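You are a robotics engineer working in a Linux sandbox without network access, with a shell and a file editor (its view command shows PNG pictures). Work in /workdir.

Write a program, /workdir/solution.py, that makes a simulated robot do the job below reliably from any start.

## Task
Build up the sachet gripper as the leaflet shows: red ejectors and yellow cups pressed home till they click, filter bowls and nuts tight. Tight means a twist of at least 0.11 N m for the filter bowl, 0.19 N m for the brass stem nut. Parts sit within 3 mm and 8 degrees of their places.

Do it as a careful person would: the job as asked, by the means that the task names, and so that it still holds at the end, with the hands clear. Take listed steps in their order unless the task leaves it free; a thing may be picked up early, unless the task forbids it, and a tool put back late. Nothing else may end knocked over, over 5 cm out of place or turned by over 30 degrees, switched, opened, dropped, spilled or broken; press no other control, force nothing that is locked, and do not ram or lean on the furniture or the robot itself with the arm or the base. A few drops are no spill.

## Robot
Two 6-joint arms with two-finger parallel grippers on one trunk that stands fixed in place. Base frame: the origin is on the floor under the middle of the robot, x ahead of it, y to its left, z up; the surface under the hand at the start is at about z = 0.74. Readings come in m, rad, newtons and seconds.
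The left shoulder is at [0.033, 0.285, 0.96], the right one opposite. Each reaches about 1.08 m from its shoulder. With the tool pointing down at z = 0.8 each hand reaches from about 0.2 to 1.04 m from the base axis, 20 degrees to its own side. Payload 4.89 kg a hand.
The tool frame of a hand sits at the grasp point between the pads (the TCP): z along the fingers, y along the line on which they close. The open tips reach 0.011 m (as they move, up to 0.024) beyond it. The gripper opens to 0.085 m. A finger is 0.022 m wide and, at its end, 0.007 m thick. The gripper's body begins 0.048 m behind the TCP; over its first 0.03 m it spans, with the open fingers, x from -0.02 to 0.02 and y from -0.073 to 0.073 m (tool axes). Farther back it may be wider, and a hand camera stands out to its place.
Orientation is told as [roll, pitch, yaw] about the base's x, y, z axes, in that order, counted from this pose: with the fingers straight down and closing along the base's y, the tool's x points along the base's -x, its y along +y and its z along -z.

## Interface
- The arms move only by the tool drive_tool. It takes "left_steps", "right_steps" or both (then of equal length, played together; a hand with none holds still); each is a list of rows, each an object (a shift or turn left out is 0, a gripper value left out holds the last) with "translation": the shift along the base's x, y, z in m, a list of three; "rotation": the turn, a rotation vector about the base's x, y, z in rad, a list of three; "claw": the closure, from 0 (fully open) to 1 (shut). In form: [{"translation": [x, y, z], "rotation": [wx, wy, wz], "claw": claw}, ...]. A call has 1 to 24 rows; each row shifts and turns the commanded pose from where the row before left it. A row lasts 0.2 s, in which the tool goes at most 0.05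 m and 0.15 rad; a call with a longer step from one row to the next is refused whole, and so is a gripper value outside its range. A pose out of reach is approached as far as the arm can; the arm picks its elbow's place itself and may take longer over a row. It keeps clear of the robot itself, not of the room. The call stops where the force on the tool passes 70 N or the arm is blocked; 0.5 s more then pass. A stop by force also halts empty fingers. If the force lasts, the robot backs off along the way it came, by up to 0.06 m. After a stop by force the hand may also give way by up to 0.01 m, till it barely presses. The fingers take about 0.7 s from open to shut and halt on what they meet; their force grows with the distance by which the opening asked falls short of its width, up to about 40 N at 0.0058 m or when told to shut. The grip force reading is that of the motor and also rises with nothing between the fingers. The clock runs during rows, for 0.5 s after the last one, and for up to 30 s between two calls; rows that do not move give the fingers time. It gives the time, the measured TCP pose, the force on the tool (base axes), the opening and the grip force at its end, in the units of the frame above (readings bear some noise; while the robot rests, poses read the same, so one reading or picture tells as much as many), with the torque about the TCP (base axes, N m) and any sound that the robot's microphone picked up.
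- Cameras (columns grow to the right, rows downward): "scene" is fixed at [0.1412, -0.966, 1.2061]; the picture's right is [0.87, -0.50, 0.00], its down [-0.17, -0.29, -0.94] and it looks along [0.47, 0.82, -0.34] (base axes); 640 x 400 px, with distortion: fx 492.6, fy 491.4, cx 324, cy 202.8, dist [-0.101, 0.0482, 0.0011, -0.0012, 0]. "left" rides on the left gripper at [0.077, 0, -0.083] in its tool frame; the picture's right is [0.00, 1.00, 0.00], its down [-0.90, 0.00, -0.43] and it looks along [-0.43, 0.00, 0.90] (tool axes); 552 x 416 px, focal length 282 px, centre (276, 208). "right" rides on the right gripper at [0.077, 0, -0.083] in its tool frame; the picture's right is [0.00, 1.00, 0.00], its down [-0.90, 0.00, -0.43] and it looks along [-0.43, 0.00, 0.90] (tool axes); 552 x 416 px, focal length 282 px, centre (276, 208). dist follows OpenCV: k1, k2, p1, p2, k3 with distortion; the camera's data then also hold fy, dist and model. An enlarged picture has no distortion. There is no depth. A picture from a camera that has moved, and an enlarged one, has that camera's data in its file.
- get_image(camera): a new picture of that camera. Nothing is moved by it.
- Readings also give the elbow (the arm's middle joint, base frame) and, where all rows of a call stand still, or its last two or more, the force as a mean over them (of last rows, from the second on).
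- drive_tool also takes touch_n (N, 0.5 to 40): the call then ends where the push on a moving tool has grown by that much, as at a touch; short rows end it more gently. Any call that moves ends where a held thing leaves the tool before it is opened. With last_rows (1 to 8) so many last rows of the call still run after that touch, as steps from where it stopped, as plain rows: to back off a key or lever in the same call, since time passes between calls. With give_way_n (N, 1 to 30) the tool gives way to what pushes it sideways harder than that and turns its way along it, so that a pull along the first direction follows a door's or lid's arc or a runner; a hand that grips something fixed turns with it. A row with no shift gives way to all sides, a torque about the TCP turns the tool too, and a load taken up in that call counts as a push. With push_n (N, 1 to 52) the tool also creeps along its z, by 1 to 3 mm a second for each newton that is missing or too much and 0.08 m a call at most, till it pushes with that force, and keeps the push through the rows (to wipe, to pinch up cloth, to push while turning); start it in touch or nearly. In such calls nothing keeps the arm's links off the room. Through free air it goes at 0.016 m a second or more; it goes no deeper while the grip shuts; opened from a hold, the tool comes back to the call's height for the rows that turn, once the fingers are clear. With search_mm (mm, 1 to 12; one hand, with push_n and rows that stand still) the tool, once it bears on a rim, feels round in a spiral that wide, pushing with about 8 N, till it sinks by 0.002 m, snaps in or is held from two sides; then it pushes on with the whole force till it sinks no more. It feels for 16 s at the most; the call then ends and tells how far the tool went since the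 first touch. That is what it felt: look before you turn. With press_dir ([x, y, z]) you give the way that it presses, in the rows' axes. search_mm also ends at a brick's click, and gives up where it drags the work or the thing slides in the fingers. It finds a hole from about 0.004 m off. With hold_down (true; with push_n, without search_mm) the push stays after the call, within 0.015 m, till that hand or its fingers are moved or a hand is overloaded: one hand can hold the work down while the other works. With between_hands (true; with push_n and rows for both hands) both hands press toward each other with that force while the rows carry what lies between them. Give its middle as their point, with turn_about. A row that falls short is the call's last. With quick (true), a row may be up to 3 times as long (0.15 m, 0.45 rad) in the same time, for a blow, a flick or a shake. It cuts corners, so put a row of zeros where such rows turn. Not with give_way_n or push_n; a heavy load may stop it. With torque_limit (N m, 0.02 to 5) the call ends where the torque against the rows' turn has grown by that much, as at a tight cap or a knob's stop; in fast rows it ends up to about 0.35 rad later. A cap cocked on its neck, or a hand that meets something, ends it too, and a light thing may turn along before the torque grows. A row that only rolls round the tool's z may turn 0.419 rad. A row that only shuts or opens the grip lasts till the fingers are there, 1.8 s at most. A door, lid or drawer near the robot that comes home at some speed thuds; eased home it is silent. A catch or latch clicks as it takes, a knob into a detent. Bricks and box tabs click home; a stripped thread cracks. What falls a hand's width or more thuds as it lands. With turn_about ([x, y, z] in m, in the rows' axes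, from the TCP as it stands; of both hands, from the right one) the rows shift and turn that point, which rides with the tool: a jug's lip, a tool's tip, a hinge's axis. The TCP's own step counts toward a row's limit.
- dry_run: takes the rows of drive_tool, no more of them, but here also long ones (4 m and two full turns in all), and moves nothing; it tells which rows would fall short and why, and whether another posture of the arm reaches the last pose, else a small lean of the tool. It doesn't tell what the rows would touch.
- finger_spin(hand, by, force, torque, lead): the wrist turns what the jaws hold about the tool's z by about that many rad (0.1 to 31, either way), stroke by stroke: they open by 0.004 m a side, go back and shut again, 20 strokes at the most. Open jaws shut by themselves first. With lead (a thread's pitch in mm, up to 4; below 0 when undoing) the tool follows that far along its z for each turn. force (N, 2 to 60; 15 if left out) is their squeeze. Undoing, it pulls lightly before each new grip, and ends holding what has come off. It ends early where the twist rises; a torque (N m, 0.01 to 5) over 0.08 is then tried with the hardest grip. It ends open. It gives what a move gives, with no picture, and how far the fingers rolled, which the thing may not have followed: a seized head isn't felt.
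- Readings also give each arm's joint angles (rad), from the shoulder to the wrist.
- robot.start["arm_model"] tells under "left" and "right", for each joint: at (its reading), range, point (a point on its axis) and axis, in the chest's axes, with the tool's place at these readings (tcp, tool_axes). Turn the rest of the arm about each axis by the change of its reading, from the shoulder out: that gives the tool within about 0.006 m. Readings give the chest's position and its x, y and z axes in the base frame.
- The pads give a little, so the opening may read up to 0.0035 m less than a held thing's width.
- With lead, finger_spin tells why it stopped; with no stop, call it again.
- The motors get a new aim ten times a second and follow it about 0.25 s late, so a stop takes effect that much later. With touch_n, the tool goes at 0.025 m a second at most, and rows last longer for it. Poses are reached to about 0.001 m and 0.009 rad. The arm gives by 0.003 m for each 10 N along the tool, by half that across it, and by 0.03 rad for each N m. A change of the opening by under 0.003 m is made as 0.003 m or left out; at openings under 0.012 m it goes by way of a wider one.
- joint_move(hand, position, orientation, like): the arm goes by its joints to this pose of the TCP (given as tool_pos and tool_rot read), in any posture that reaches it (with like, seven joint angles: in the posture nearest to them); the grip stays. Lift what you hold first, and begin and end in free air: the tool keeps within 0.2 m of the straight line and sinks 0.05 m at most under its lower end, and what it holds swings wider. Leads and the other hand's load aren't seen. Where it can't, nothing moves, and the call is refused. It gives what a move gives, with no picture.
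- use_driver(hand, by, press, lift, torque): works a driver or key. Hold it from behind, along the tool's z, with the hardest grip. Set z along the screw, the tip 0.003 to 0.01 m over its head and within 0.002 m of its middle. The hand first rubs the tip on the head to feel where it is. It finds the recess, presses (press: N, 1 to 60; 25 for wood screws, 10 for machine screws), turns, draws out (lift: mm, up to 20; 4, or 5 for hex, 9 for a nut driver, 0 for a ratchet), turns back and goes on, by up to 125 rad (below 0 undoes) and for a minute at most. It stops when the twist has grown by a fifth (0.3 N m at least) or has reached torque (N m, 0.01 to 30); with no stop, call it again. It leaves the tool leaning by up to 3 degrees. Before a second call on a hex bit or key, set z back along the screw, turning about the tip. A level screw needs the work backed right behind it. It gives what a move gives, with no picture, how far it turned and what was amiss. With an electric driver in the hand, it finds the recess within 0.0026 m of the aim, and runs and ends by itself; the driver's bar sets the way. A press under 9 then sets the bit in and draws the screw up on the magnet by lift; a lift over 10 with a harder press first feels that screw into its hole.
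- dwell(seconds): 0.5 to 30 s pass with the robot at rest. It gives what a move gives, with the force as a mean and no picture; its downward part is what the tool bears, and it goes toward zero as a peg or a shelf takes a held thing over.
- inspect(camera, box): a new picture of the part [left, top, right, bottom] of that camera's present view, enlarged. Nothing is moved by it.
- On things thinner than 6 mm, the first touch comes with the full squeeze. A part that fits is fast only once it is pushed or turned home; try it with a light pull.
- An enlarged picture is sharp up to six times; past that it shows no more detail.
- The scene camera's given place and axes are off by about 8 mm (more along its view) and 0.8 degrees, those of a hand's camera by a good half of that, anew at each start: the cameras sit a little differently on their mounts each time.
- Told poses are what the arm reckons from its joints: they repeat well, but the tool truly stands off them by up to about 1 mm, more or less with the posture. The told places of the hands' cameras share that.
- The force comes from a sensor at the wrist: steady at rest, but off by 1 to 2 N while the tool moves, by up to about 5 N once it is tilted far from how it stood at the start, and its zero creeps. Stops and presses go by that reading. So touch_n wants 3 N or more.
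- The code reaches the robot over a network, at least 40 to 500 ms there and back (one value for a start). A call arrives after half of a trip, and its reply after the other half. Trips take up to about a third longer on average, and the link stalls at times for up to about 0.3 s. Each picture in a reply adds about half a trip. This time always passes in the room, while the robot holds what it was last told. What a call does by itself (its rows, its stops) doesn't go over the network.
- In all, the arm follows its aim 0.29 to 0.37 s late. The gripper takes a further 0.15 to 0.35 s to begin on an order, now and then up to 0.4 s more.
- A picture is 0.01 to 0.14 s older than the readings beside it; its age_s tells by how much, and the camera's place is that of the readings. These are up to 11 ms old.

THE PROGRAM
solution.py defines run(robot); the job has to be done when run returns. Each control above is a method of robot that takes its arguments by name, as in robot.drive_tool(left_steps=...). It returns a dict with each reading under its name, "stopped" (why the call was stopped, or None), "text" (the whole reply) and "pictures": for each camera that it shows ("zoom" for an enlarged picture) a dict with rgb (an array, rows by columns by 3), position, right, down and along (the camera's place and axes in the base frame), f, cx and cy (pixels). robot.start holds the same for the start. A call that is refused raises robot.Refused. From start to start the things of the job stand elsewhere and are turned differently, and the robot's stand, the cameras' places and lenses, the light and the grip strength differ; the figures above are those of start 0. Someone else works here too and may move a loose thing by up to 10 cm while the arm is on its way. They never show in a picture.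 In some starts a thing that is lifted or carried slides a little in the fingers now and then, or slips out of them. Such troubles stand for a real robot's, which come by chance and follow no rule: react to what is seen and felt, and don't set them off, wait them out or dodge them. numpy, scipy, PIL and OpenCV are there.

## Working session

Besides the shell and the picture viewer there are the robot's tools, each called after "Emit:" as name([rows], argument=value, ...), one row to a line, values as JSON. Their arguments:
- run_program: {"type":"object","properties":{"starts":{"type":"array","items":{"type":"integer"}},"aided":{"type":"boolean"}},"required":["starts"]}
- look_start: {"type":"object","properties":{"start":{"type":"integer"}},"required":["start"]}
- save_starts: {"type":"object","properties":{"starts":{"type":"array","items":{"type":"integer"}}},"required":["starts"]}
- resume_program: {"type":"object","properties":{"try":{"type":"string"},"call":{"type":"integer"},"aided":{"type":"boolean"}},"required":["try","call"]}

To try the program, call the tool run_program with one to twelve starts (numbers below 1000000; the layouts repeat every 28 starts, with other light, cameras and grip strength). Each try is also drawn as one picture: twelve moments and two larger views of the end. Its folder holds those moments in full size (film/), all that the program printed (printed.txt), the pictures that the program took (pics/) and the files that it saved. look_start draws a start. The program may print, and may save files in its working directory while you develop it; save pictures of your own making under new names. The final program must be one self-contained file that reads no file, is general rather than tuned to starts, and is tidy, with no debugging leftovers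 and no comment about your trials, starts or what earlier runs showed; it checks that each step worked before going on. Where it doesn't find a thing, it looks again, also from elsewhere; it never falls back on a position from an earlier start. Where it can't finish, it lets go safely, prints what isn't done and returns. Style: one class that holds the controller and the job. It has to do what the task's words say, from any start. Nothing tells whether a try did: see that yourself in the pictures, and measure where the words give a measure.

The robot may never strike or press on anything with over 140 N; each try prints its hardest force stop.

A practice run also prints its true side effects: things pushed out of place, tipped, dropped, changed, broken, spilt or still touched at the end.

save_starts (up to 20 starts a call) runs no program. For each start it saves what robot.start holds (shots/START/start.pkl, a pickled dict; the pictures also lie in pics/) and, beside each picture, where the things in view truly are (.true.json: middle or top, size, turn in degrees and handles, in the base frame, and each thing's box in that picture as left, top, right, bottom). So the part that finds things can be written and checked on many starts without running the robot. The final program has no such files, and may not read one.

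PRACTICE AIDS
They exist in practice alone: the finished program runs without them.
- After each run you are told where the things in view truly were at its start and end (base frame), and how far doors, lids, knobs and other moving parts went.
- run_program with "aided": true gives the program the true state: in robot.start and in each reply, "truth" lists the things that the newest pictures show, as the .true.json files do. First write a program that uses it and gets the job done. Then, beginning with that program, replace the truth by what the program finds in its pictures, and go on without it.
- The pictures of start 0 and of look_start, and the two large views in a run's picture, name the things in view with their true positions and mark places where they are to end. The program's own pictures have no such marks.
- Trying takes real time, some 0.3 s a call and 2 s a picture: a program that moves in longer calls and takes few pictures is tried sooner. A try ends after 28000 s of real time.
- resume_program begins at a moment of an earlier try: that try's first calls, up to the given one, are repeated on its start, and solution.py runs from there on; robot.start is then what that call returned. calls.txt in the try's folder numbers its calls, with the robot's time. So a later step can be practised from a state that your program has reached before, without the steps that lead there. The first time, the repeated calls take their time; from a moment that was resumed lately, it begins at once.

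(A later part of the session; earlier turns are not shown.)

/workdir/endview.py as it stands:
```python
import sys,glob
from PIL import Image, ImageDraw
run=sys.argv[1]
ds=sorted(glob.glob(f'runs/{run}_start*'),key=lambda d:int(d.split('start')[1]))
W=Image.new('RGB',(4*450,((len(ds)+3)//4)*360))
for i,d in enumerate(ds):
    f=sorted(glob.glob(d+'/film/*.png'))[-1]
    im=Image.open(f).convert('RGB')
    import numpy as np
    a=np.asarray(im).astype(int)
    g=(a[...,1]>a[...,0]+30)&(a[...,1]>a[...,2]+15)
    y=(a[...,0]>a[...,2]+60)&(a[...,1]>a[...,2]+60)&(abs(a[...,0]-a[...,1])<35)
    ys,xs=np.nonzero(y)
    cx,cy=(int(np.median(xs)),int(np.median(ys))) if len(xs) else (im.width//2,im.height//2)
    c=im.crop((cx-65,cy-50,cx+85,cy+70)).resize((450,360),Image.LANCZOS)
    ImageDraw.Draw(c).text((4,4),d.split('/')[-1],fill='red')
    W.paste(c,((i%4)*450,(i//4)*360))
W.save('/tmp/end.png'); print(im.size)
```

```bash
cd /workdir; cmp solution.py final_v1.py && echo same; for s in 14 15 16 17 18 19 20; do echo "== $s: $(grep -c get_image runs/020_start$s/calls.txt) get_image, $(grep -c inspect runs/020_start$s/calls.txt) inspect"; awk '{c=substr($4,1,1); printf "%s", (c=="d"?".":(c=="g"?"G":"z"))}' runs/020_start$s/calls.txt | fold -w 200; echo; done; cut -d' ' -f4- runs/020_start18/calls.txt | sort | uniq -c
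```

```text
same
== 14: 27 get_image, 58 inspect
.G.G..G.G.G..z..z...z..z...z..z..z....z..z...z..z...z..z..z.G..z..........z..G..z..........z..G..z...........z..G..z.........z.G..z........z.G..z.........G..z.........z..z.z.z.G..z....................
.....z.G..z.........................z.G..z........................z.G..z........z.G..z.........z.G..z.........z.G..z..........z.G..z.................................z.G..z.............................
......z...G..z.........G..z...................................z.G..z...........z..G..z..........z..G..z..........G..z.............z...
== 15: 26 get_image, 54 inspect
.G.G..G.G.G..z..z...z..z...z..z..z....z..z...z..z...z..z..z.G..z..........z..G..z...........z..G..z...........G..z..........z..G..z..........z.G..z........z.G..z........z.G..z........................z
.G..z........................z.G..z.........................z....G..z........z.G..z.........z.G..z...........G..z...........z.G..z...........z.G..z.................................z.G..z..............
....................z.G..z.................................z.G..z..........z..G..z...........z..G..z...........z...
== 16: 33 get_image, 76 inspect
.G.G..G.G.G..z..z...z..z...z..z..z....z..z...z..z...z..z..z.G..z.............z..G..z......G.z.z.z.G..z...........z..G..z..........z.z.z.G...z............G..z...........z..G..z........z..z.z.z.G..z....
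....z.G..z..........z.G..z........................z.G..z........................z.G..z........................z.G..z..........z.G..z........z.G..z.......G.z.z.z.G..z...........z....G..z.......G.z.z.z.
G..z.........z..z.z.z.G..z..................................z.G..z.................................z.G..z.........G..z..................................z.G..z...........z..G..z..........z..G..z.......
...z...
== 17: 28 get_image, 62 inspect
.G.G..G.G.G..z..z...z..z...z..z..z....z..z...z..z...z..z..z.G..z.............z..G..z...........z...G..z.........G..z...........z..G..z.........z.G..z.........z.G..z..........z.G..z....................
....z.G..z.........................z.G..z.........................z.G..z..........z.G..z.........z.G..z........z...G..z.........z.G..z....................................z.G..z........................
..........z.G..z..........G..z...z.z.z.z.z.z.G...z.............G..z....................................z.G..z...........z..G..z..........z....G..z...........z....
== 18: 34 get_image, 78 inspect
.G.G..G.G.G..z..z...z..z...z..z..z....z..z...z..z...z..z..z.G..z..........z..G..z...........z..G..z.......G.z.z.z.G..z..........z.z.z.G...z............G..z...........z..G..z........z.G..z........z.G..
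z...........z.G..z........................z....G..z.........................z.G..z..........G..z.........................z.G..z........z....G..z...z.z.z.z.z.z.G..z.......G.z.z.z.G..z........z.G..z....
......z.z.z..G...z............G..z.........z.G..z........z.G..z..................................z.G..z..................................z.G..z..................................z.G..z..........z..G..z
...........z..G..z..........z...
== 19: 26 get_image, 54 inspect
.G.G..G.G.G..z..z...z..z...z..z..z....z..z...z..z...z..z..z.G..z..........z..G..z..........z...G..z.............z..G..z...........z.G..z..........z.G..z...........z.G..z.........................z...G.
.z........................z.G..z...........G..z........................z.G..z........z.G..z.........z.G..z...........z.G..z........z.G..z...................................z.G..z......................
...........z.G..z.........G..z..................................z.G..z..........z..G..z...........z..G..z...........z...
== 20: 27 get_image, 55 inspect
.G.G..G.G.G..z..z...z..z...z..z..z....z..z...z..z...z..z..z.G..z.............z..G..z...........z..G..z...........z..G..z...........z...G..z........z.G..z.........G..z...........z.G..z.................
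.......z.G..z.........................z.G..z........................z.G..z...........z.G..z.........z....G..z.........G..z.........z.G..z..........z...G..z..................................z.G..z.....
............................z.G..z.........G..z...................................z.G..z...........z..G..z...........z..G..z...........z...
    520 drive_tool
     34 get_image
     78 inspect
```

```bash
cd /workdir; cat > events.py <<'EOF'
"""Montage of the three-view examinations in a try."""
import sys,glob,re
from PIL import Image, ImageDraw
run=sys.argv[1]; rows=[]
for s in sys.argv[2:]:
    d=f'runs/{run}_start{s}'
    calls=[l.split() for l in open(d+'/calls.txt')]
    code=''.join({'d':'.','g':'G','i':'z'}[c[3][0]] for c in calls)
    shots=[i for i,c in enumerate(code) if c!='.']
    files=sorted(glob.glob(d+'/pics/*.png'),key=lambda f:int(f.split('/')[-1].split('_')[0]))
    files=[f for f in files if not f.split('/')[-1].startswith('000')]
    print(s,len(shots),len(files))
    if len(shots)!=len(files): continue
    pic=dict(zip(shots,files))
    for m in re.finditer(r'(z\.{1,2}){3,}G',code):
        if m.start()<62: continue
        zs=[i for i in range(m.start(),m.end()) if code[i]=='z']
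        before=[i for i in shots if i<zs[-3]][-3:]
        rows.append((s,calls[zs[0]][1],[(i+1,pic[i]) for i in before+zs[-3:]]))
W=Image.new('RGB',(6*276,len(rows)*208))
for r,(s,t,fs) in enumerate(rows):
    for k,(n,f) in enumerate(fs):
        im=Image.open(f).convert('RGB').resize((276,208))
        ImageDraw.Draw(im).text((3,3),f's{s} t={t} call {n}',fill='red')
        W.paste(im,(k*276,r*208))
W.save('/tmp/ev.png'); print(len(rows))
EOF
python3 events.py 020 14 16 17; cp /tmp/ev.png /tmp/ev1.png; python3 events.py 020 18 15 19 20; ls runs/020_start16/pics | head -20
```

```text
14 85 85
16 109 109
17 90 90
8
18 112 112
15 80 80
19 80 80
20 82 82
5
000_left.json
000_left.png
000_right.json
000_right.png
000_scene.json
000_scene.png
002_left.json
002_left.png
004_left.json
004_left.png
008_right.json
008_right.png
010_right.json
010_right.png
013_right.json
013_right.png
016_zoom.json
016_zoom.png
020_zoom.json
020_zoom.png
```

View /tmp/ev1.png

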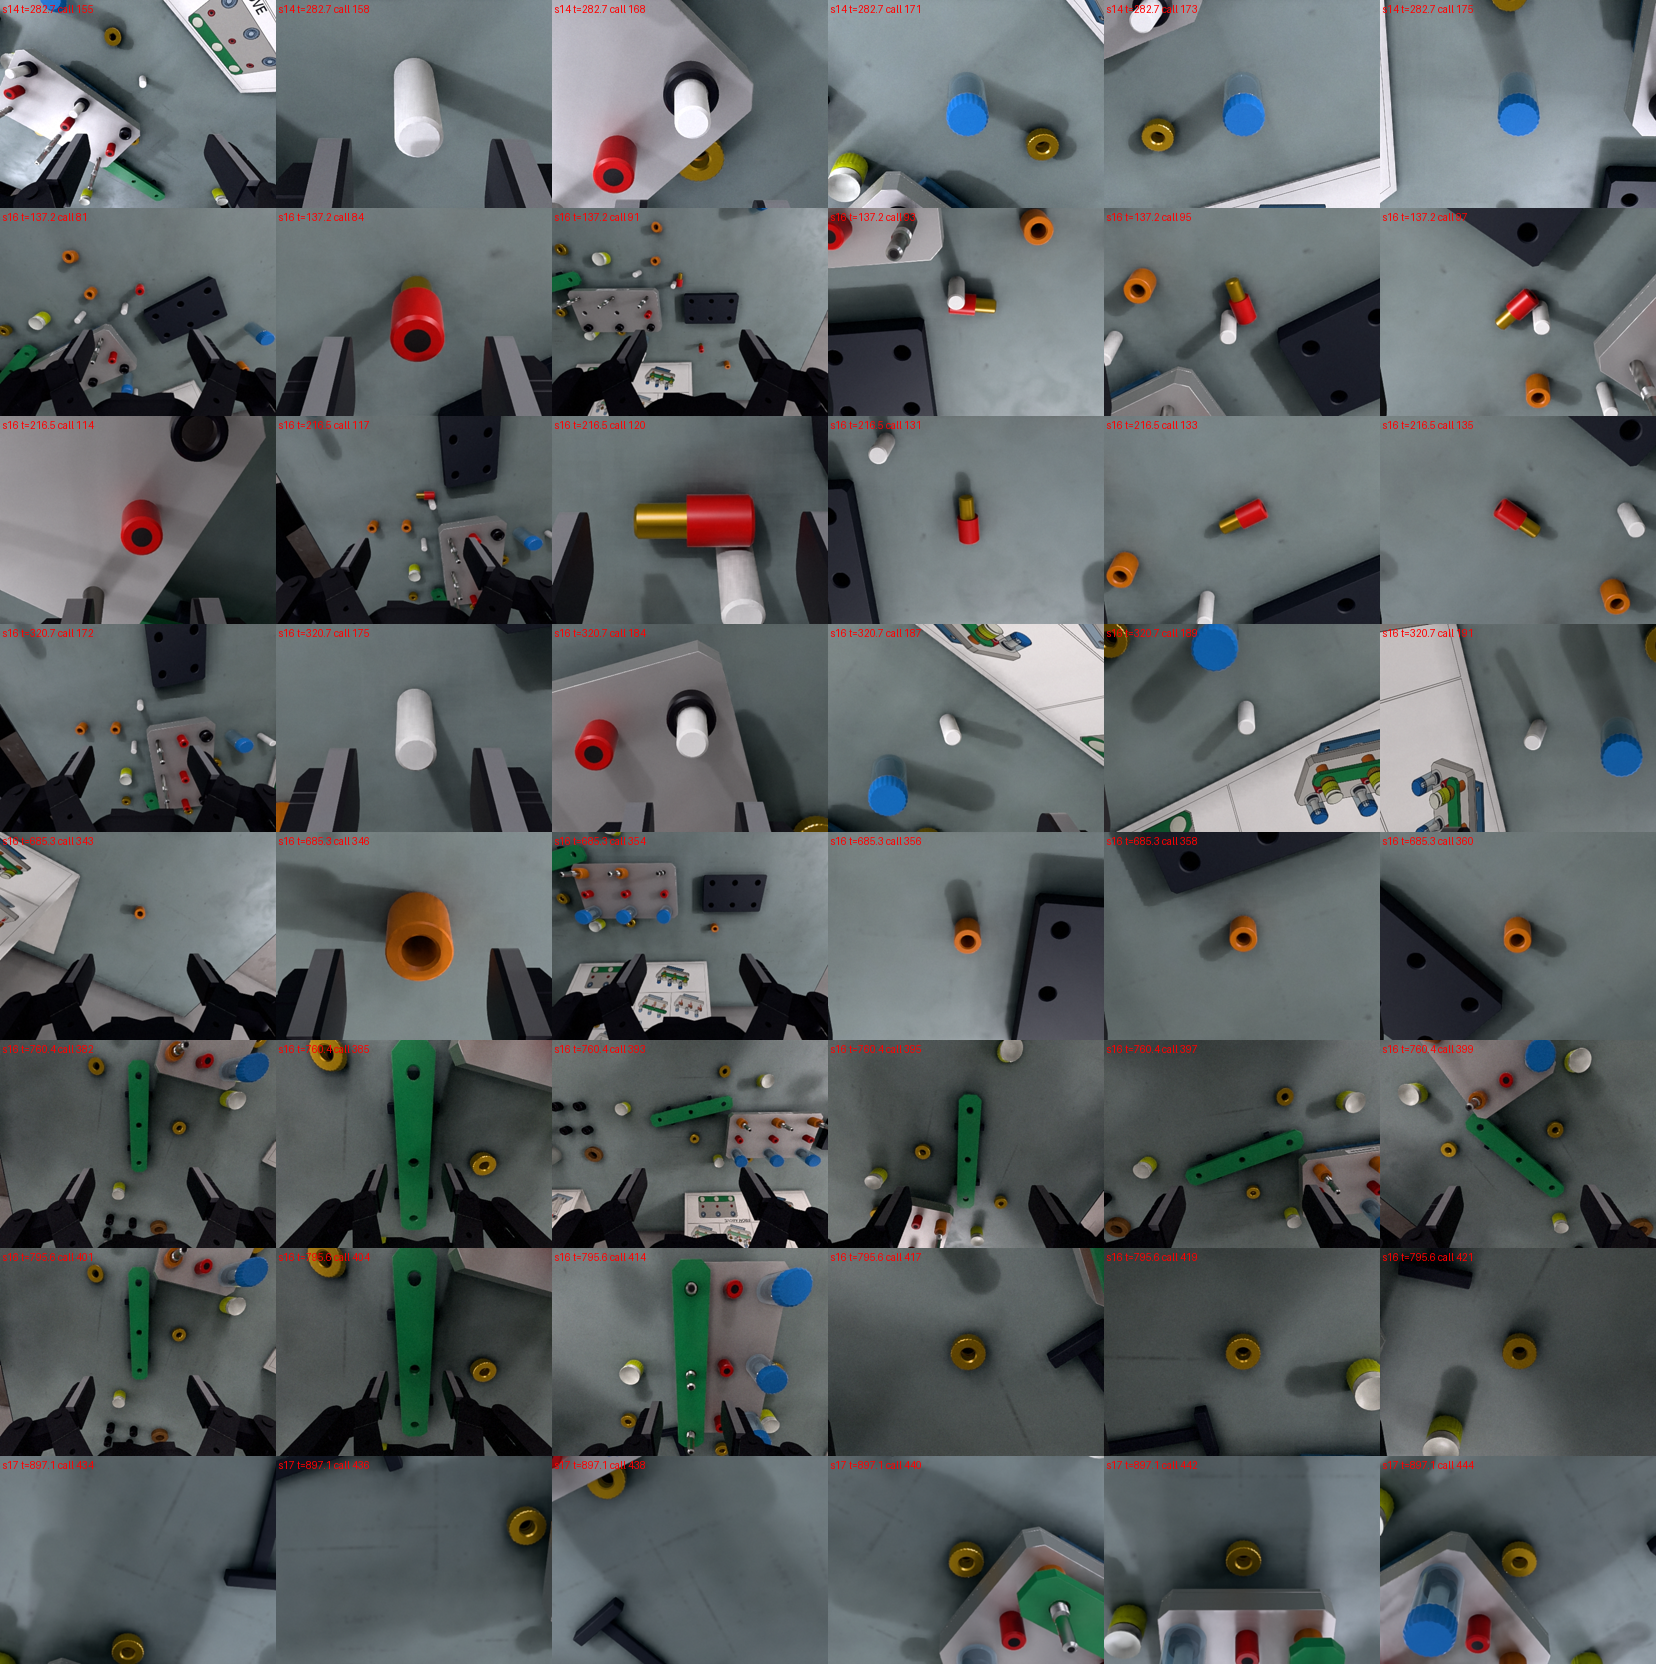

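View /tmp/ev.png

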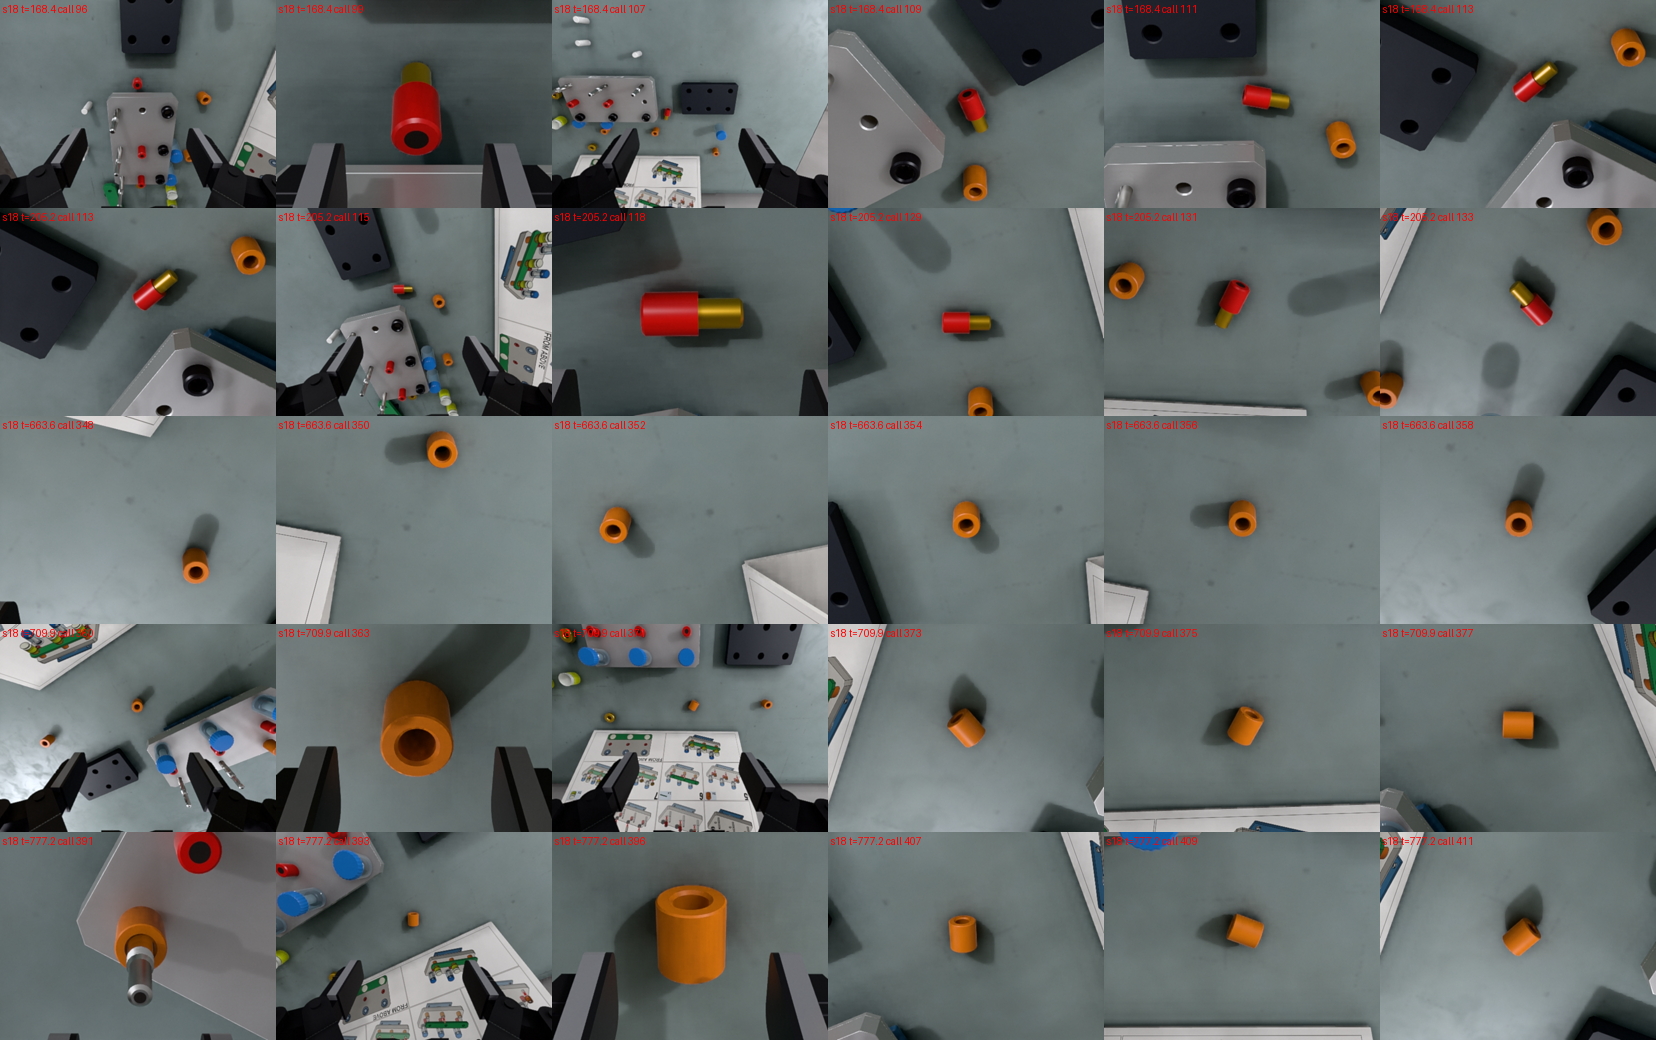

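Emit:
run_program(starts=[21,22,23,24,25,26,27], aided=false)

```text
start 21: the program ran to its end; ended at 1460 s after 682 calls; force stops 0; side effects: none; picture: runs/021_start21/film.png
truly, at the start (base frame, m): filter element middle [0.795, -0.251, 0.758], turned -7.0 degrees; spacer sleeve middle [0.459, -0.045, 0.751], turned -148.0 degrees; filter element middle [0.68, -0.332, 0.758], turned -110.0 degrees; spacer sleeve middle [0.516, -0.198, 0.751], turned -76.0 degrees; filter element middle [0.757, -0.11, 0.758], turned 57.0 degrees; spacer sleeve middle [0.767, -0.062, 0.751], turned -120.0 degrees; backing plate middle [0.587, -0.423, 0.756], turned -105.0 degrees; ejector cartridge middle [0.526, -0.047, 0.758], turned 87.0 degrees; filter bowl middle [0.858, -0.169, 0.765], turned -135.0 degrees; brass stem nut middle [0.838, -0.342, 0.747], turned -122.0 degrees; bellows cup middle [0.714, -0.431, 0.755], turned -147.0 degrees; ejector cartridge middle [0.852, 0.139, 0.758], turned 29.0 degrees; filter bowl middle [0.528, 0.131, 0.765], turned 71.0 degrees; brass stem nut middle [0.543, -0.264, 0.747], turned 153.0 degrees; bellows cup middle [0.855, -0.426, 0.755], turned 149.0 degrees; ejector cartridge middle [0.485, -0.096, 0.758], turned 111.0 degrees
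truly, at the end (base frame, m): filter element middle [0.72, -0.2, 0.813], turned -2.0 degrees; spacer sleeve middle [0.636, -0.116, 0.806], turned 123.0 degrees; filter element middle [0.72, -0.285, 0.813], turned -110.0 degrees; spacer sleeve middle [0.636, -0.286, 0.806], turned -56.0 degrees; filter element middle [0.72, -0.115, 0.813], turned 49.0 degrees; spacer sleeve middle [0.636, -0.2, 0.806], turned -159.0 degrees; backing plate middle [0.636, -0.201, 0.821], turned -90.0 degrees; ejector cartridge middle [0.678, -0.2, 0.797], turned 88.0 degrees; filter bowl middle [0.72, -0.285, 0.82], turned -129.0 degrees; brass stem nut middle [0.636, -0.2, 0.832], turned 91.0 degrees; bellows cup middle [0.636, -0.285, 0.856], turned -152.0 degrees; ejector cartridge middle [0.678, -0.115, 0.797], turned 44.0 degrees; filter bowl middle [0.72, -0.2, 0.82], turned 57.0 degrees; brass stem nut middle [0.636, -0.115, 0.832], turned 134.0 degrees; bellows cup middle [0.636, -0.2, 0.856], turned 145.0 degrees; ejector cartridge middle [0.678, -0.285, 0.797], turned 137.0 degrees

start 22: the program ran to its end; ended at 1099 s after 523 calls; force stops 0; side effects: none; picture: runs/021_start22/film.png
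truly, at the start (base frame, m): filter element middle [0.767, 0.052, 0.758], turned 177.0 degrees; spacer sleeve middle [0.501, 0.161, 0.751], turned -157.0 degrees; filter element middle [0.84, 0.162, 0.758], turned -48.0 degrees; spacer sleeve middle [0.606, 0.35, 0.751], turned -147.0 degrees; filter element middle [0.353, 0.111, 0.758], turned 41.0 degrees; spacer sleeve middle [0.778, 0.13, 0.751], turned -25.0 degrees; backing plate middle [0.523, -0.32, 0.756], turned -72.0 degrees; ejector cartridge middle [0.638, 0.077, 0.758], turned 4.0 degrees; filter bowl middle [0.624, -0.186, 0.765], turned -117.0 degrees; brass stem nut middle [0.636, -0.382, 0.747], turned 61.0 degrees; bellows cup middle [0.515, 0.054, 0.755], turned 40.0 degrees; ejector cartridge middle [0.722, 0.043, 0.758], turned -56.0 degrees; filter bowl middle [0.751, 0.261, 0.765], turned -131.0 degrees; brass stem nut middle [0.535, -0.124, 0.747], turned -130.0 degrees; bellows cup middle [0.698, -0.184, 0.755], turned -155.0 degrees; ejector cartridge middle [0.474, -0.024, 0.758], turned 102.0 degrees
truly, at the end (base frame, m): spacer sleeve middle [0.586, -0.05, 0.806], turned -167.0 degrees; spacer sleeve middle [0.587, 0.035, 0.806], turned -142.0 degrees; filter element middle [0.67, -0.135, 0.813], turned 41.0 degrees; backing plate middle [0.586, -0.05, 0.821], turned -90.0 degrees; ejector cartridge middle [0.628, 0.035, 0.797], turned -56.0 degrees; filter bowl middle [0.67, -0.135, 0.82], turned -116.0 degrees; brass stem nut middle [0.586, -0.135, 0.832], turned 50.0 degrees; bellows cup middle [0.586, 0.035, 0.856], turned 38.0 degrees; ejector cartridge middle [0.628, -0.05, 0.797], turned -56.0 degrees; brass stem nut middle [0.586, 0.035, 0.832], turned -145.0 degrees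; bellows cup middle [0.586, -0.05, 0.856], turned -154.0 degrees; ejector cartridge middle [0.628, -0.135, 0.797], turned 107.0 degrees; filter bowl middle [0.67, -0.05, 0.82], turned 31.0 degrees; brass stem nut middle [0.586, -0.05, 0.832], turned -37.0 degrees; bellows cup middle [0.586, -0.135, 0.856], turned 90.0 degrees; tie rod nut middle [0.553, -0.6, 0.751], turned -90.0 degrees

start 23: the program ran to its end; ended at 1206 s after 584 calls; force stops 0; side effects: none; picture: runs/021_start23/film.png
truly, at the start (base frame, m): filter element middle [0.625, 0.018, 0.758], turned -178.0 degrees; spacer sleeve middle [0.58, -0.162, 0.751], turned -8.0 degrees; filter element middle [0.786, -0.071, 0.758], turned -44.0 degrees; spacer sleeve middle [0.801, -0.176, 0.751], turned 69.0 degrees; filter element middle [0.694, 0.061, 0.746], turned -79.0 degrees; spacer sleeve middle [0.521, -0.164, 0.751], turned -138.0 degrees; backing plate middle [0.583, -0.304, 0.756], turned -73.0 degrees; ejector cartridge middle [0.522, -0.024, 0.758], turned 29.0 degrees; filter bowl middle [0.953, 0.128, 0.765], turned 69.0 degrees; brass stem nut middle [0.826, -0.332, 0.747], turned -17.0 degrees; bellows cup middle [0.643, -0.467, 0.755], turned -87.0 degrees; ejector cartridge middle [0.812, 0.215, 0.758], turned -60.0 degrees; filter bowl middle [0.714, 0.267, 0.765], turned -29.0 degrees; brass stem nut middle [0.882, -0.512, 0.747], turned 16.0 degrees; bellows cup middle [0.735, -0.295, 0.755], turned 151.0 degrees; ejector cartridge middle [0.537, -0.105, 0.758], turned 16.0 degrees
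truly, at the end (base frame, m): filter element middle [0.72, -0.15, 0.813], turned 177.0 degrees; filter element middle [0.72, -0.235, 0.813], turned -45.0 degrees; spacer sleeve middle [0.636, -0.235, 0.806], turned 85.0 degrees; filter element middle [0.72, -0.065, 0.813], turned -40.0 degrees; backing plate middle [0.636, -0.15, 0.821], turned -90.0 degrees; filter bowl middle [0.72, -0.235, 0.82], turned 82.0 degrees; brass stem nut middle [0.636, -0.15, 0.832], turned -34.0 degrees; bellows cup middle [0.636, -0.235, 0.856], turned -86.0 degrees; ejector cartridge middle [0.678, -0.065, 0.797], turned -66.0 degrees; filter bowl middle [0.72, -0.065, 0.82], turned -26.0 degrees; brass stem nut middle [0.636, -0.235, 0.832], turned 5.0 degrees; bellows cup middle [0.636, -0.065, 0.856], turned 155.0 degrees; ejector cartridge middle [0.678, -0.235, 0.797], turned 51.0 degrees; filter bowl middle [0.72, -0.15, 0.82], turned 106.0 degrees; brass stem nut middle [0.636, -0.065, 0.832], turned -118.0 degrees; bellows cup middle [0.636, -0.15, 0.856], turned 162.0 degrees

start 24: the program ran to its end; ended at 1275 s after 508 calls; force stops 0; side effects: none; picture: runs/021_start24/film.png
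truly, at the start (base frame, m): filter element middle [0.489, -0.09, 0.758], turned -40.0 degrees; spacer sleeve middle [0.427, -0.253, 0.751], turned 20.0 degrees; filter element middle [0.512, -0.198, 0.758], turned -96.0 degrees; spacer sleeve middle [0.477, -0.204, 0.751], turned -112.0 degrees; filter element middle [0.542, 0.12, 0.758], turned 16.0 degrees; spacer sleeve middle [0.77, -0.2, 0.751], turned 104.0 degrees; backing plate middle [0.456, -0.483, 0.756], turned -79.0 degrees; ejector cartridge middle [0.703, -0.115, 0.758], turned 174.0 degrees; filter bowl middle [0.67, 0.201, 0.765], turned -48.0 degrees; brass stem nut middle [0.586, -0.418, 0.747], turned -37.0 degrees; bellows cup middle [0.67, -0.654, 0.755], turned -165.0 degrees; ejector cartridge middle [0.546, -0.175, 0.758], turned -54.0 degrees; filter bowl middle [0.726, -0.284, 0.765], turned 148.0 degrees; brass stem nut middle [0.717, -0.37, 0.747], turned 94.0 degrees; bellows cup middle [0.789, -0.48, 0.755], turned 171.0 degrees; ejector cartridge middle [0.839, 0.044, 0.758], turned -50.0 degrees
truly, at the end (base frame, m): filter element middle [0.67, -0.25, 0.813], turned -35.0 degrees; spacer sleeve middle [0.586, -0.335, 0.806], turned 19.0 degrees; filter element middle [0.67, -0.335, 0.813], turned -102.0 degrees; spacer sleeve middle [0.587, -0.25, 0.806], turned -102.0 degrees; filter element middle [0.67, -0.166, 0.813], turned 11.0 degrees; spacer sleeve middle [0.586, -0.165, 0.806], turned 105.0 degrees; backing plate middle [0.586, -0.25, 0.821], turned -90.0 degrees; ejector cartridge middle [0.628, -0.25, 0.797], turned 128.0 degrees; filter bowl middle [0.67, -0.165, 0.82], turned -61.0 degrees; brass stem nut middle [0.586, -0.335, 0.832], turned -53.0 degrees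; bellows cup middle [0.586, -0.335, 0.857], turned -164.0 degrees; ejector cartridge middle [0.628, -0.335, 0.797], turned -20.0 degrees; filter bowl middle [0.67, -0.335, 0.82], turned 138.0 degrees; brass stem nut middle [0.586, -0.165, 0.832], turned 71.0 degrees; bellows cup middle [0.586, -0.25, 0.856], turned 172.0 degrees; ejector cartridge middle [0.628, -0.165, 0.797], turned -25.0 degrees

start 25: the program ran to its end; ended at 1109 s after 528 calls; force stops 0; side effects: none; picture: runs/021_start25/film.png
truly, at the start (base frame, m): filter element middle [0.535, -0.13, 0.758], turned -99.0 degrees; spacer sleeve middle [0.858, -0.143, 0.751], turned 93.0 degrees; filter element middle [0.755, -0.179, 0.758], turned 64.0 degrees; spacer sleeve middle [0.77, -0.066, 0.751], turned 180.0 degrees; filter element middle [0.599, 0.125, 0.758], turned -92.0 degrees; spacer sleeve middle [0.528, -0.3, 0.751], turned 98.0 degrees; backing plate middle [0.634, -0.457, 0.756], turned -79.0 degrees; ejector cartridge middle [0.872, -0.073, 0.758], turned -14.0 degrees; filter bowl middle [0.432, -0.011, 0.765], turned 42.0 degrees; brass stem nut middle [0.45, -0.342, 0.747], turned -74.0 degrees; bellows cup middle [0.539, -0.596, 0.755], turned -76.0 degrees; ejector cartridge middle [0.79, -0.108, 0.758], turned 87.0 degrees; filter bowl middle [0.554, -0.186, 0.765], turned -169.0 degrees; brass stem nut middle [0.561, -0.36, 0.747], turned 97.0 degrees; bellows cup middle [0.85, -0.247, 0.755], turned 130.0 degrees; ejector cartridge middle [0.613, -0.123, 0.758], turned -115.0 degrees
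truly, at the end (base frame, m): filter element middle [0.72, -0.25, 0.813], turned -99.0 degrees; filter element middle [0.72, -0.335, 0.813], turned 34.0 degrees; spacer sleeve middle [0.636, -0.165, 0.806], turned 171.0 degrees; filter element middle [0.72, -0.165, 0.813], turned -91.0 degrees; backing plate middle [0.636, -0.25, 0.821], turned -90.0 degrees; ejector cartridge middle [0.678, -0.335, 0.797], turned -13.0 degrees; filter bowl middle [0.72, -0.165, 0.82], turned 51.0 degrees; brass stem nut middle [0.636, -0.165, 0.832], turned -91.0 degrees; bellows cup middle [0.636, -0.335, 0.856], turned -71.0 degrees; filter bowl middle [0.72, -0.25, 0.82], turned -164.0 degrees; brass stem nut middle [0.636, -0.335, 0.832], turned 84.0 degrees; bellows cup middle [0.636, -0.165, 0.856], turned 134.0 degrees; ejector cartridge middle [0.678, -0.165, 0.797], turned -59.0 degrees; filter bowl middle [0.72, -0.335, 0.82], turned -154.0 degrees; brass stem nut middle [0.636, -0.25, 0.832], turned -16.0 degrees; bellows cup middle [0.636, -0.25, 0.856], turned -29.0 degrees

start 26: the program ran to its end; ended at 1338 s after 579 calls; force stops 0; side effects: none; picture: runs/021_start26/film.png
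truly, at the start (base frame, m): filter element middle [0.34, 0.123, 0.758], turned 23.0 degrees; spacer sleeve middle [0.628, -0.002, 0.751], turned -64.0 degrees; filter element middle [0.618, 0.226, 0.758], turned 155.0 degrees; spacer sleeve middle [0.429, 0.024, 0.751], turned -86.0 degrees; filter element middle [0.57, 0.283, 0.758], turned 43.0 degrees; spacer sleeve middle [0.686, 0.225, 0.751], turned -110.0 degrees; backing plate middle [0.479, -0.302, 0.756], turned -94.0 degrees; ejector cartridge middle [0.733, 0.183, 0.758], turned -43.0 degrees; filter bowl middle [0.752, 0.102, 0.765], turned -125.0 degrees; brass stem nut middle [0.691, -0.276, 0.747], turned 28.0 degrees; bellows cup middle [0.583, -0.434, 0.755], turned -121.0 degrees; ejector cartridge middle [0.495, 0.019, 0.758], turned 177.0 degrees; filter bowl middle [0.612, -0.263, 0.765], turned -18.0 degrees; brass stem nut middle [0.435, -0.095, 0.747], turned -166.0 degrees; bellows cup middle [0.388, -0.512, 0.755], turned -42.0 degrees; ejector cartridge middle [0.804, 0.21, 0.758], turned -109.0 degrees
truly, at the end (base frame, m): filter element middle [0.57, -0.185, 0.813], turned 24.0 degrees; spacer sleeve middle [0.486, -0.185, 0.806], turned -43.0 degrees; filter element middle [0.57, -0.1, 0.813], turned 156.0 degrees; spacer sleeve middle [0.486, -0.1, 0.806], turned -115.0 degrees; spacer sleeve middle [0.486, -0.016, 0.806], turned 150.0 degrees; backing plate middle [0.486, -0.1, 0.821], turned -90.0 degrees; ejector cartridge middle [0.528, -0.1, 0.797], turned -28.0 degrees; filter bowl middle [0.57, -0.015, 0.82], turned -139.0 degrees; brass stem nut middle [0.486, -0.185, 0.832], turned 4.0 degrees; bellows cup middle [0.486, -0.1, 0.856], turned -114.0 degrees;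 ejector cartridge middle [0.528, -0.015, 0.797], turned -123.0 degrees; filter bowl middle [0.57, -0.185, 0.82], turned -18.0 degrees; brass stem nut middle [0.486, -0.015, 0.832], turned 177.0 degrees; bellows cup middle [0.486, -0.185, 0.856], turned -35.0 degrees; ejector cartridge middle [0.528, -0.185, 0.797], turned -104.0 degrees; filter bowl middle [0.57, -0.1, 0.82], turned 69.0 degrees

start 27: the program ran to its end; ended at 1249 s after 647 calls; force stops 0; side effects: none; picture: runs/021_start27/film.png
truly, at the start (base frame, m): filter element middle [0.777, -0.053, 0.758], turned -120.0 degrees; spacer sleeve middle [0.777, -0.296, 0.751], turned -95.0 degrees; filter element middle [0.472, -0.302, 0.758], turned 19.0 degrees; spacer sleeve middle [0.532, -0.241, 0.751], turned -107.0 degrees; filter element middle [0.523, -0.023, 0.758], turned 132.0 degrees; spacer sleeve middle [0.719, -0.23, 0.751], turned 31.0 degrees; backing plate middle [0.593, -0.481, 0.756], turned -95.0 degrees; ejector cartridge middle [0.419, -0.045, 0.758], turned -140.0 degrees; filter bowl middle [0.521, 0.071, 0.765], turned 125.0 degrees; brass stem nut middle [0.479, -0.193, 0.747], turned -3.0 degrees; bellows cup middle [0.712, -0.14, 0.755], turned 134.0 degrees; ejector cartridge middle [0.435, -0.123, 0.758], turned -120.0 degrees; filter bowl middle [0.807, 0.1, 0.765], turned 102.0 degrees; brass stem nut middle [0.661, -0.399, 0.747], turned -117.0 degrees; bellows cup middle [0.533, -0.298, 0.755], turned -69.0 degrees; ejector cartridge middle [0.391, -0.154, 0.758], turned 24.0 degrees
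truly, at the end (base frame, m): filter element middle [0.67, -0.165, 0.813], turned -125.0 degrees; spacer sleeve middle [0.586, -0.336, 0.806], turned -74.0 degrees; filter element middle [0.67, -0.336, 0.813], turned 24.0 degrees; spacer sleeve middle [0.585, -0.25, 0.806], turned -137.0 degrees; filter element middle [0.67, -0.25, 0.813], turned 127.0 degrees; backing plate middle [0.586, -0.25, 0.821], turned -90.0 degrees; ejector cartridge middle [0.628, -0.165, 0.797], turned -115.0 degrees; filter bowl middle [0.67, -0.335, 0.82], turned 115.0 degrees; brass stem nut middle [0.586, -0.165, 0.832], turned -20.0 degrees; bellows cup middle [0.712, -0.14, 0.755], turned 134.0 degrees; ejector cartridge middle [0.628, -0.25, 0.797], turned -115.0 degrees; filter bowl middle [0.67, -0.165, 0.82], turned 95.0 degrees; brass stem nut middle [0.58, -0.328, 0.752], turned 177.0 degrees; bellows cup middle [0.533, -0.298, 0.755], turned -69.0 degrees; ejector cartridge middle [0.628, -0.335, 0.797], turned 59.0 degrees; filter bowl middle [0.67, -0.25, 0.82], turned -114.0 degrees
Stopped: a stem nut could not be fitted. Not fitted: 1 x stem nut, 3 x cup
```

```bash
cd /workdir; python3 endview.py 021; for s in 21 22 23 24 25 26 27; do echo "== $s"; cat runs/021_start$s/printed.txt; awk '{c=substr($4,1,1); printf "%s", (c=="d"?".":(c=="g"?"G":"z"))}' runs/021_start$s/calls.txt | fold -w 200; echo; done; python3 events.py 021 27
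```

```text
(640, 400)
== 21
.G.G..G.G.G..z..z...z..z...z..z..z....z..z...z..z...z..z..z.G..z.............z..G..z..........z...G..z..............z..z..z.z.G..z.........z.G..z.........G..z...........z.G..z.........G..z........z.G.
.z.........................z.G..z...........................z....G..z.........................z.G..z.........z.G..z.........z....G..z...........z.G..z.........z.G..z.......G.z.z.z.G..z................
..................z.G..z....................................z.G..z..........z.z.z..G...z........G.z.z.z.G..z..........z.z.z..G...z........G.z.z.z..G...z.............z.z.z.G...z............G..z........
...........................z.G..z..........z..G..z...........z..G..z..........z...
== 22
.G.G..G.G.G..z..z...z..z...z..z..z....z..z...z..z...z..z..z.G..z..........z..G..z...........z..G..z..........z..G..z..........z.G..z........z.G..z..........z.G..z.........................z.G..z.......
..................z...G..z.........................z.G..z.........z....G..z........z.G..z.........z.G..z........z...G..z..................................z.G..z.......................................z
.G..z.........G..z.................................z.G..z...........z..G..z..........z..G..z.........G..z..............z...
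== 23
.G.G..G.G.G..z..z...z..z...z..z..z....z..z...z..z...z..z..z.G..z..........z..G..z...........z...G..z...........z..z.z.z.G..z..........z.G..z.........z.G...z............G..z........z..z.z.z.G..z.......
.................z....G..z...z.z.z.z.z.z.G..z........................z.G..z...........G..z.........................z.G..z.........z.G..z...........z.G..z.........z.G..z.........z.G..z.................
.................z.G..z.................................z.G..z.......G.z.z.z.G..z.........G..z...................................z.G..z...........z..G..z..........z..G..z..........z...
== 24
.G.G..G.G.G..z..z...z..z...z..z..z....z..z...z..z...z..z..z.G..z..............z..G..z..........z..G..z...........G..z..............z..G..z........z.G..z........z.G..z..........z.G..z..................
......z.G..z.........................z.G..z.........................z.G..z...........z.G..z........z.G..z........z.G..z.........z.G..z..................................z.G..z..........................
........z.G..z....................................z.G..z..........z..G..z...........z..G..z.............z...
== 25
.G.G..G.G.G..z..z...z..z...z..z..z....z..z...z..z...z..z..z...G..z.............z..G..z...........z..G..z..............z..G..z........z.G..z..........z.G..z..z.z.G..z.........G..z.........z.G..z.......
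.................z.G..z............................z.G..z........................z..z.z.z.G..z.........z.G..z.........z.G..z.........z.G..z..........z.G..z.................................z.G..z......
............................z.G..z...................................z.G..z...........z..G..z...........z..G..z.............z...
== 26
.G.G..G.G.G..z..z...z..z...z..z..z....z..z...z..z...z..z..z.G..z.............z..G..z..........z..G..z..........G..z..............z..G..z...........z.G..z.........z.G..z..........z.G..z................
.........z.G..z........................z.G..z........................z.G..z..........z.G..z..........z.G..z........z..G..z..........z...G..z...z.z.z.G..z....................................z..z.z.z.G.
.z......................................................z.G..z.........G..z..................................z.G..z..........z..G..z...........z..G..z.........G..z...........z....
== 27
Stopped: a stem nut could not be fitted. Not fitted: 1 x stem nut, 3 x cup
.G.G..G.G.G..z..z...z..z...z..z..z....z..z...z..z...z..z..z.G..z..............z..G..z..............z...G..z..........z..G..z........z.G..z........z.G..z........z.G..z........................z.G..z....
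.....................z...G..z........................z.G..z...........z...G..z..........z..G..z.........G..z........z.G..z........z.G..z...................................z.G..z.......................
...........z.G..z.......G.G..G.G.G.G.z.z.z.G...z......z.z.z.G...z......z.z.z.G...z......z.z.z.G...z......z.z.z.G...z......z.z.z.G...z......z.z.z.G...z......z.z.z.G...z......z.z.z.G...z......z.z.z.G...
z......z.z.z.G...z......z.z.z.G...z......z.z.z.
27 137 137
12
```

View /tmp/end.png

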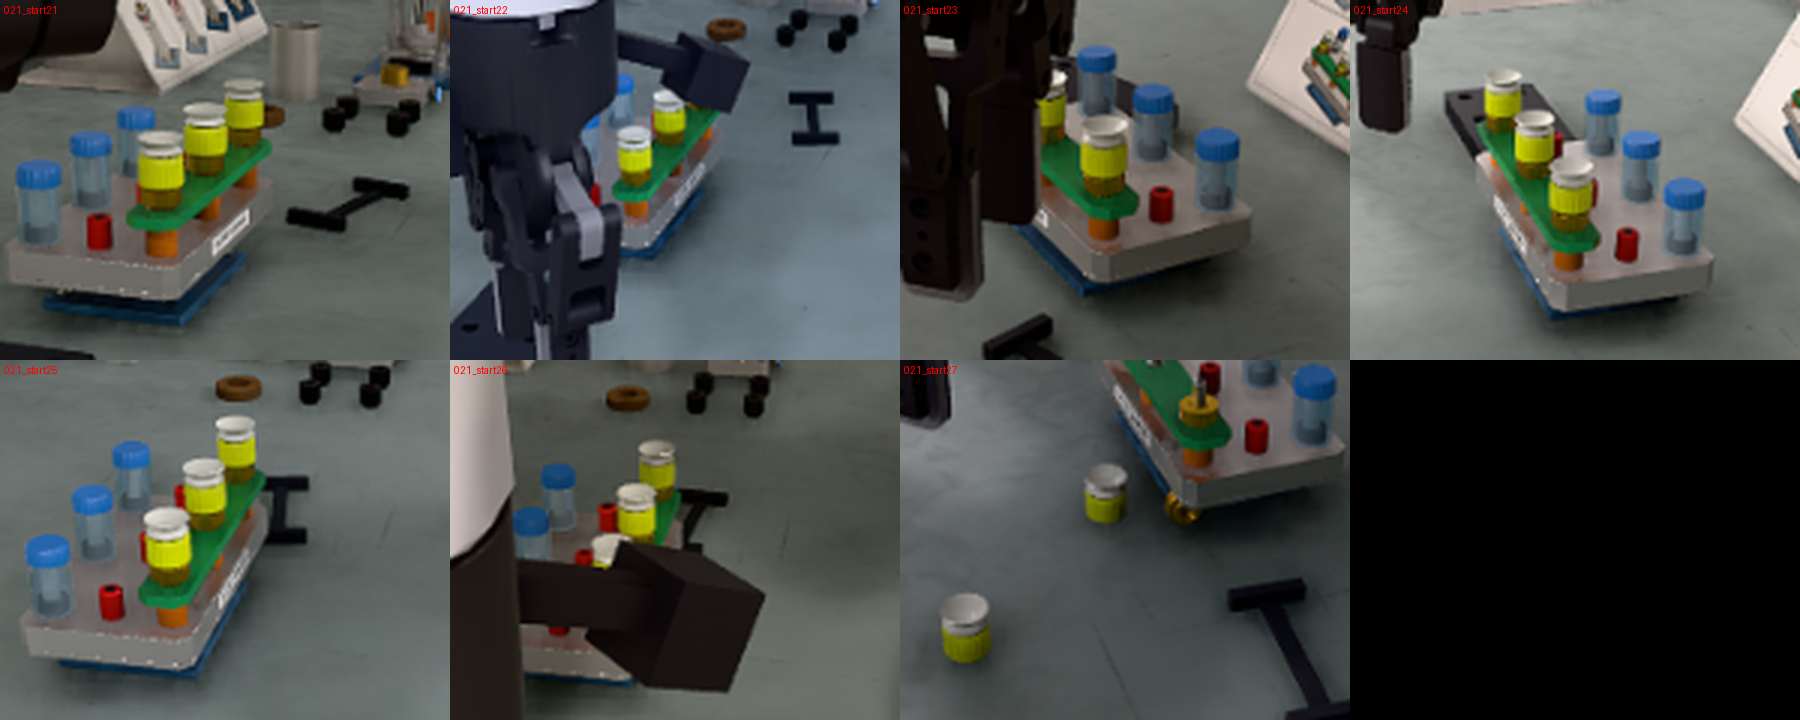

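View /workdir/runs/021_start27/film.png

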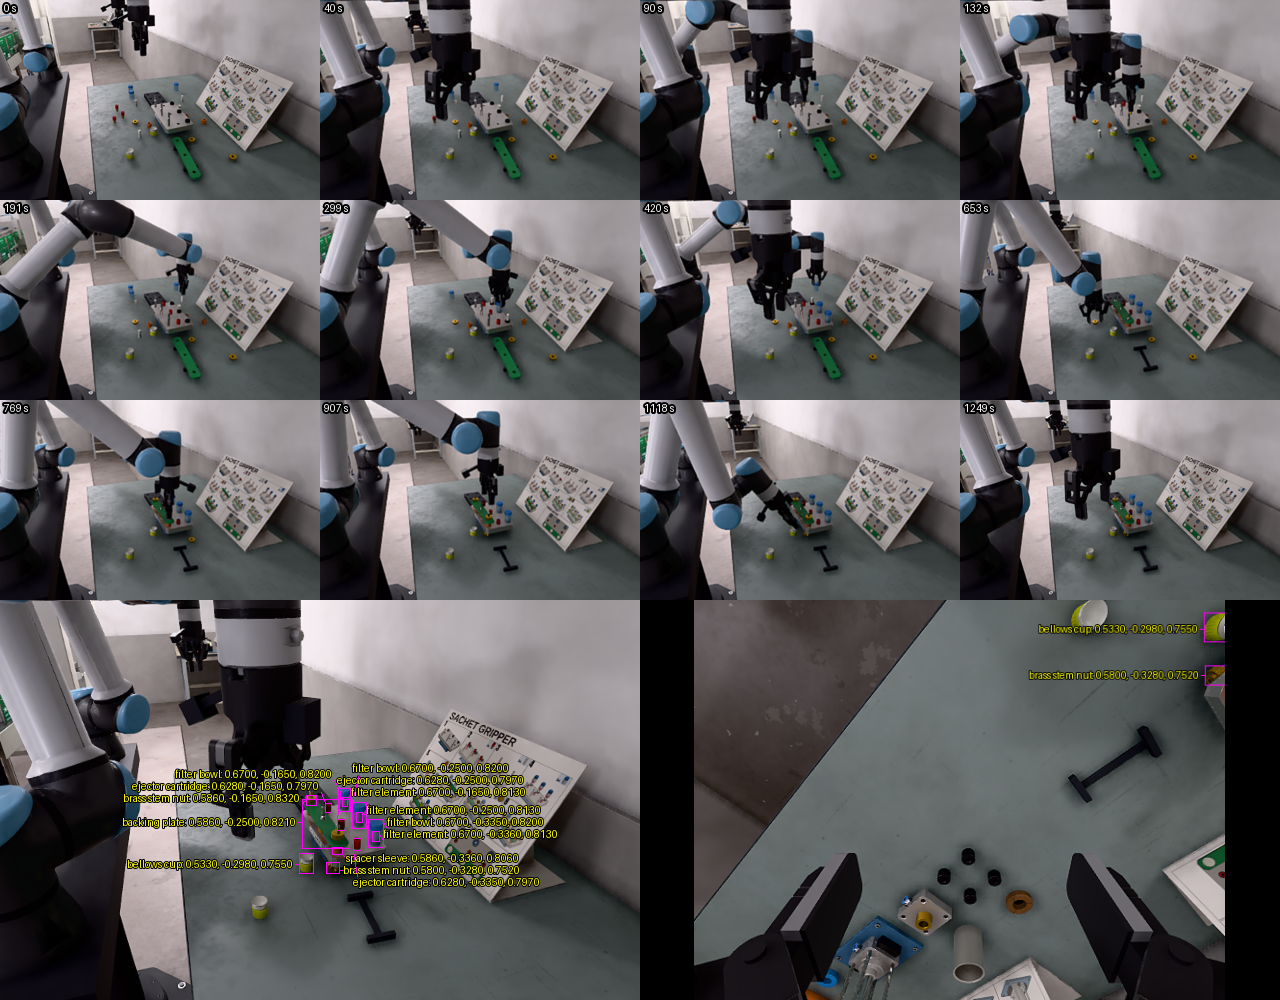

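```bash
cd /workdir; cat > seq.py <<'EOF'
"""Montage of a try's pictures between two calls."""
import sys,glob
from PIL import Image, ImageDraw
d,a,b=sys.argv[1],int(sys.argv[2]),int(sys.argv[3])
calls=[l.split() for l in open(d+'/calls.txt')]
shots=[i for i,c in enumerate(calls) if c[3][0]!='d']
files=sorted(glob.glob(d+'/pics/*.png'),key=lambda f:int(f.split('/')[-1].split('_')[0]))
files=[f for f in files if not f.split('/')[-1].startswith('000')]
sel=[(i+1,f) for i,f in zip(shots,files) if a<=i+1<=b][:30]
n=5; w,h=345,260
W=Image.new('RGB',(n*w,((len(sel)+n-1)//n)*h))
for k,(i,f) in enumerate(sel):
    im=Image.open(f).convert('RGB').resize((w,h))
    ImageDraw.Draw(im).text((3,3),f'call {i} t={calls[i-1][1]} {f.split("/")[-1]}',fill='red')
    W.paste(im,((k%n)*w,(k//n)*h))
W.save('/tmp/seq.png'); print(len(sel))
EOF
python3 seq.py runs/021_start27 412 512; sed -n 410,480p runs/021_start27/calls.txt | tr '\n' ';'
```

```text
30
410 848.0 s drive_tool;411 849.1 s drive_tool;412 849.1 s inspect;413 851.6 s drive_tool;414 851.6 s get_image;415 853.6 s drive_tool;416 859.4 s drive_tool;417 859.4 s inspect;418 861.1 s drive_tool;419 863.4 s drive_tool;420 865.0 s drive_tool;421 866.6 s drive_tool;422 867.5 s drive_tool;423 868.5 s drive_tool;424 871.6 s drive_tool;425 871.6 s get_image;426 876.1 s drive_tool;427 876.2 s get_image;428 882.3 s drive_tool;429 884.6 s drive_tool;430 884.7 s get_image;431 889.0 s drive_tool;432 889.1 s get_image;433 891.6 s drive_tool;434 891.6 s get_image;435 893.9 s drive_tool;436 893.9 s get_image;437 897.2 s drive_tool;438 897.2 s inspect;439 899.6 s drive_tool;440 899.7 s inspect;441 902.0 s drive_tool;442 902.1 s inspect;443 906.8 s drive_tool;444 906.8 s get_image;445 909.4 s drive_tool;446 911.1 s drive_tool;447 915.4 s drive_tool;448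 915.4 s inspect;449 918.2 s drive_tool;450 919.3 s drive_tool;451 920.5 s drive_tool;452 921.4 s drive_tool;453 923.1 s drive_tool;454 925.7 s drive_tool;455 925.7 s inspect;456 928.1 s drive_tool;457 928.1 s inspect;458 930.6 s drive_tool;459 930.7 s inspect;460 935.2 s drive_tool;461 935.2 s get_image;462 937.8 s drive_tool;463 939.5 s drive_tool;464 943.8 s drive_tool;465 943.9 s inspect;466 946.6 s drive_tool;467 947.7 s drive_tool;468 948.9 s drive_tool;469 949.8 s drive_tool;470 951.5 s drive_tool;471 954.1 s drive_tool;472 954.1 s inspect;473 956.5 s drive_tool;474 956.5 s inspect;475 958.9 s drive_tool;476 959.0 s inspect;477 963.4 s drive_tool;478 963.5 s get_image;479 966.1 s drive_tool;480 967.8 s drive_tool;
```

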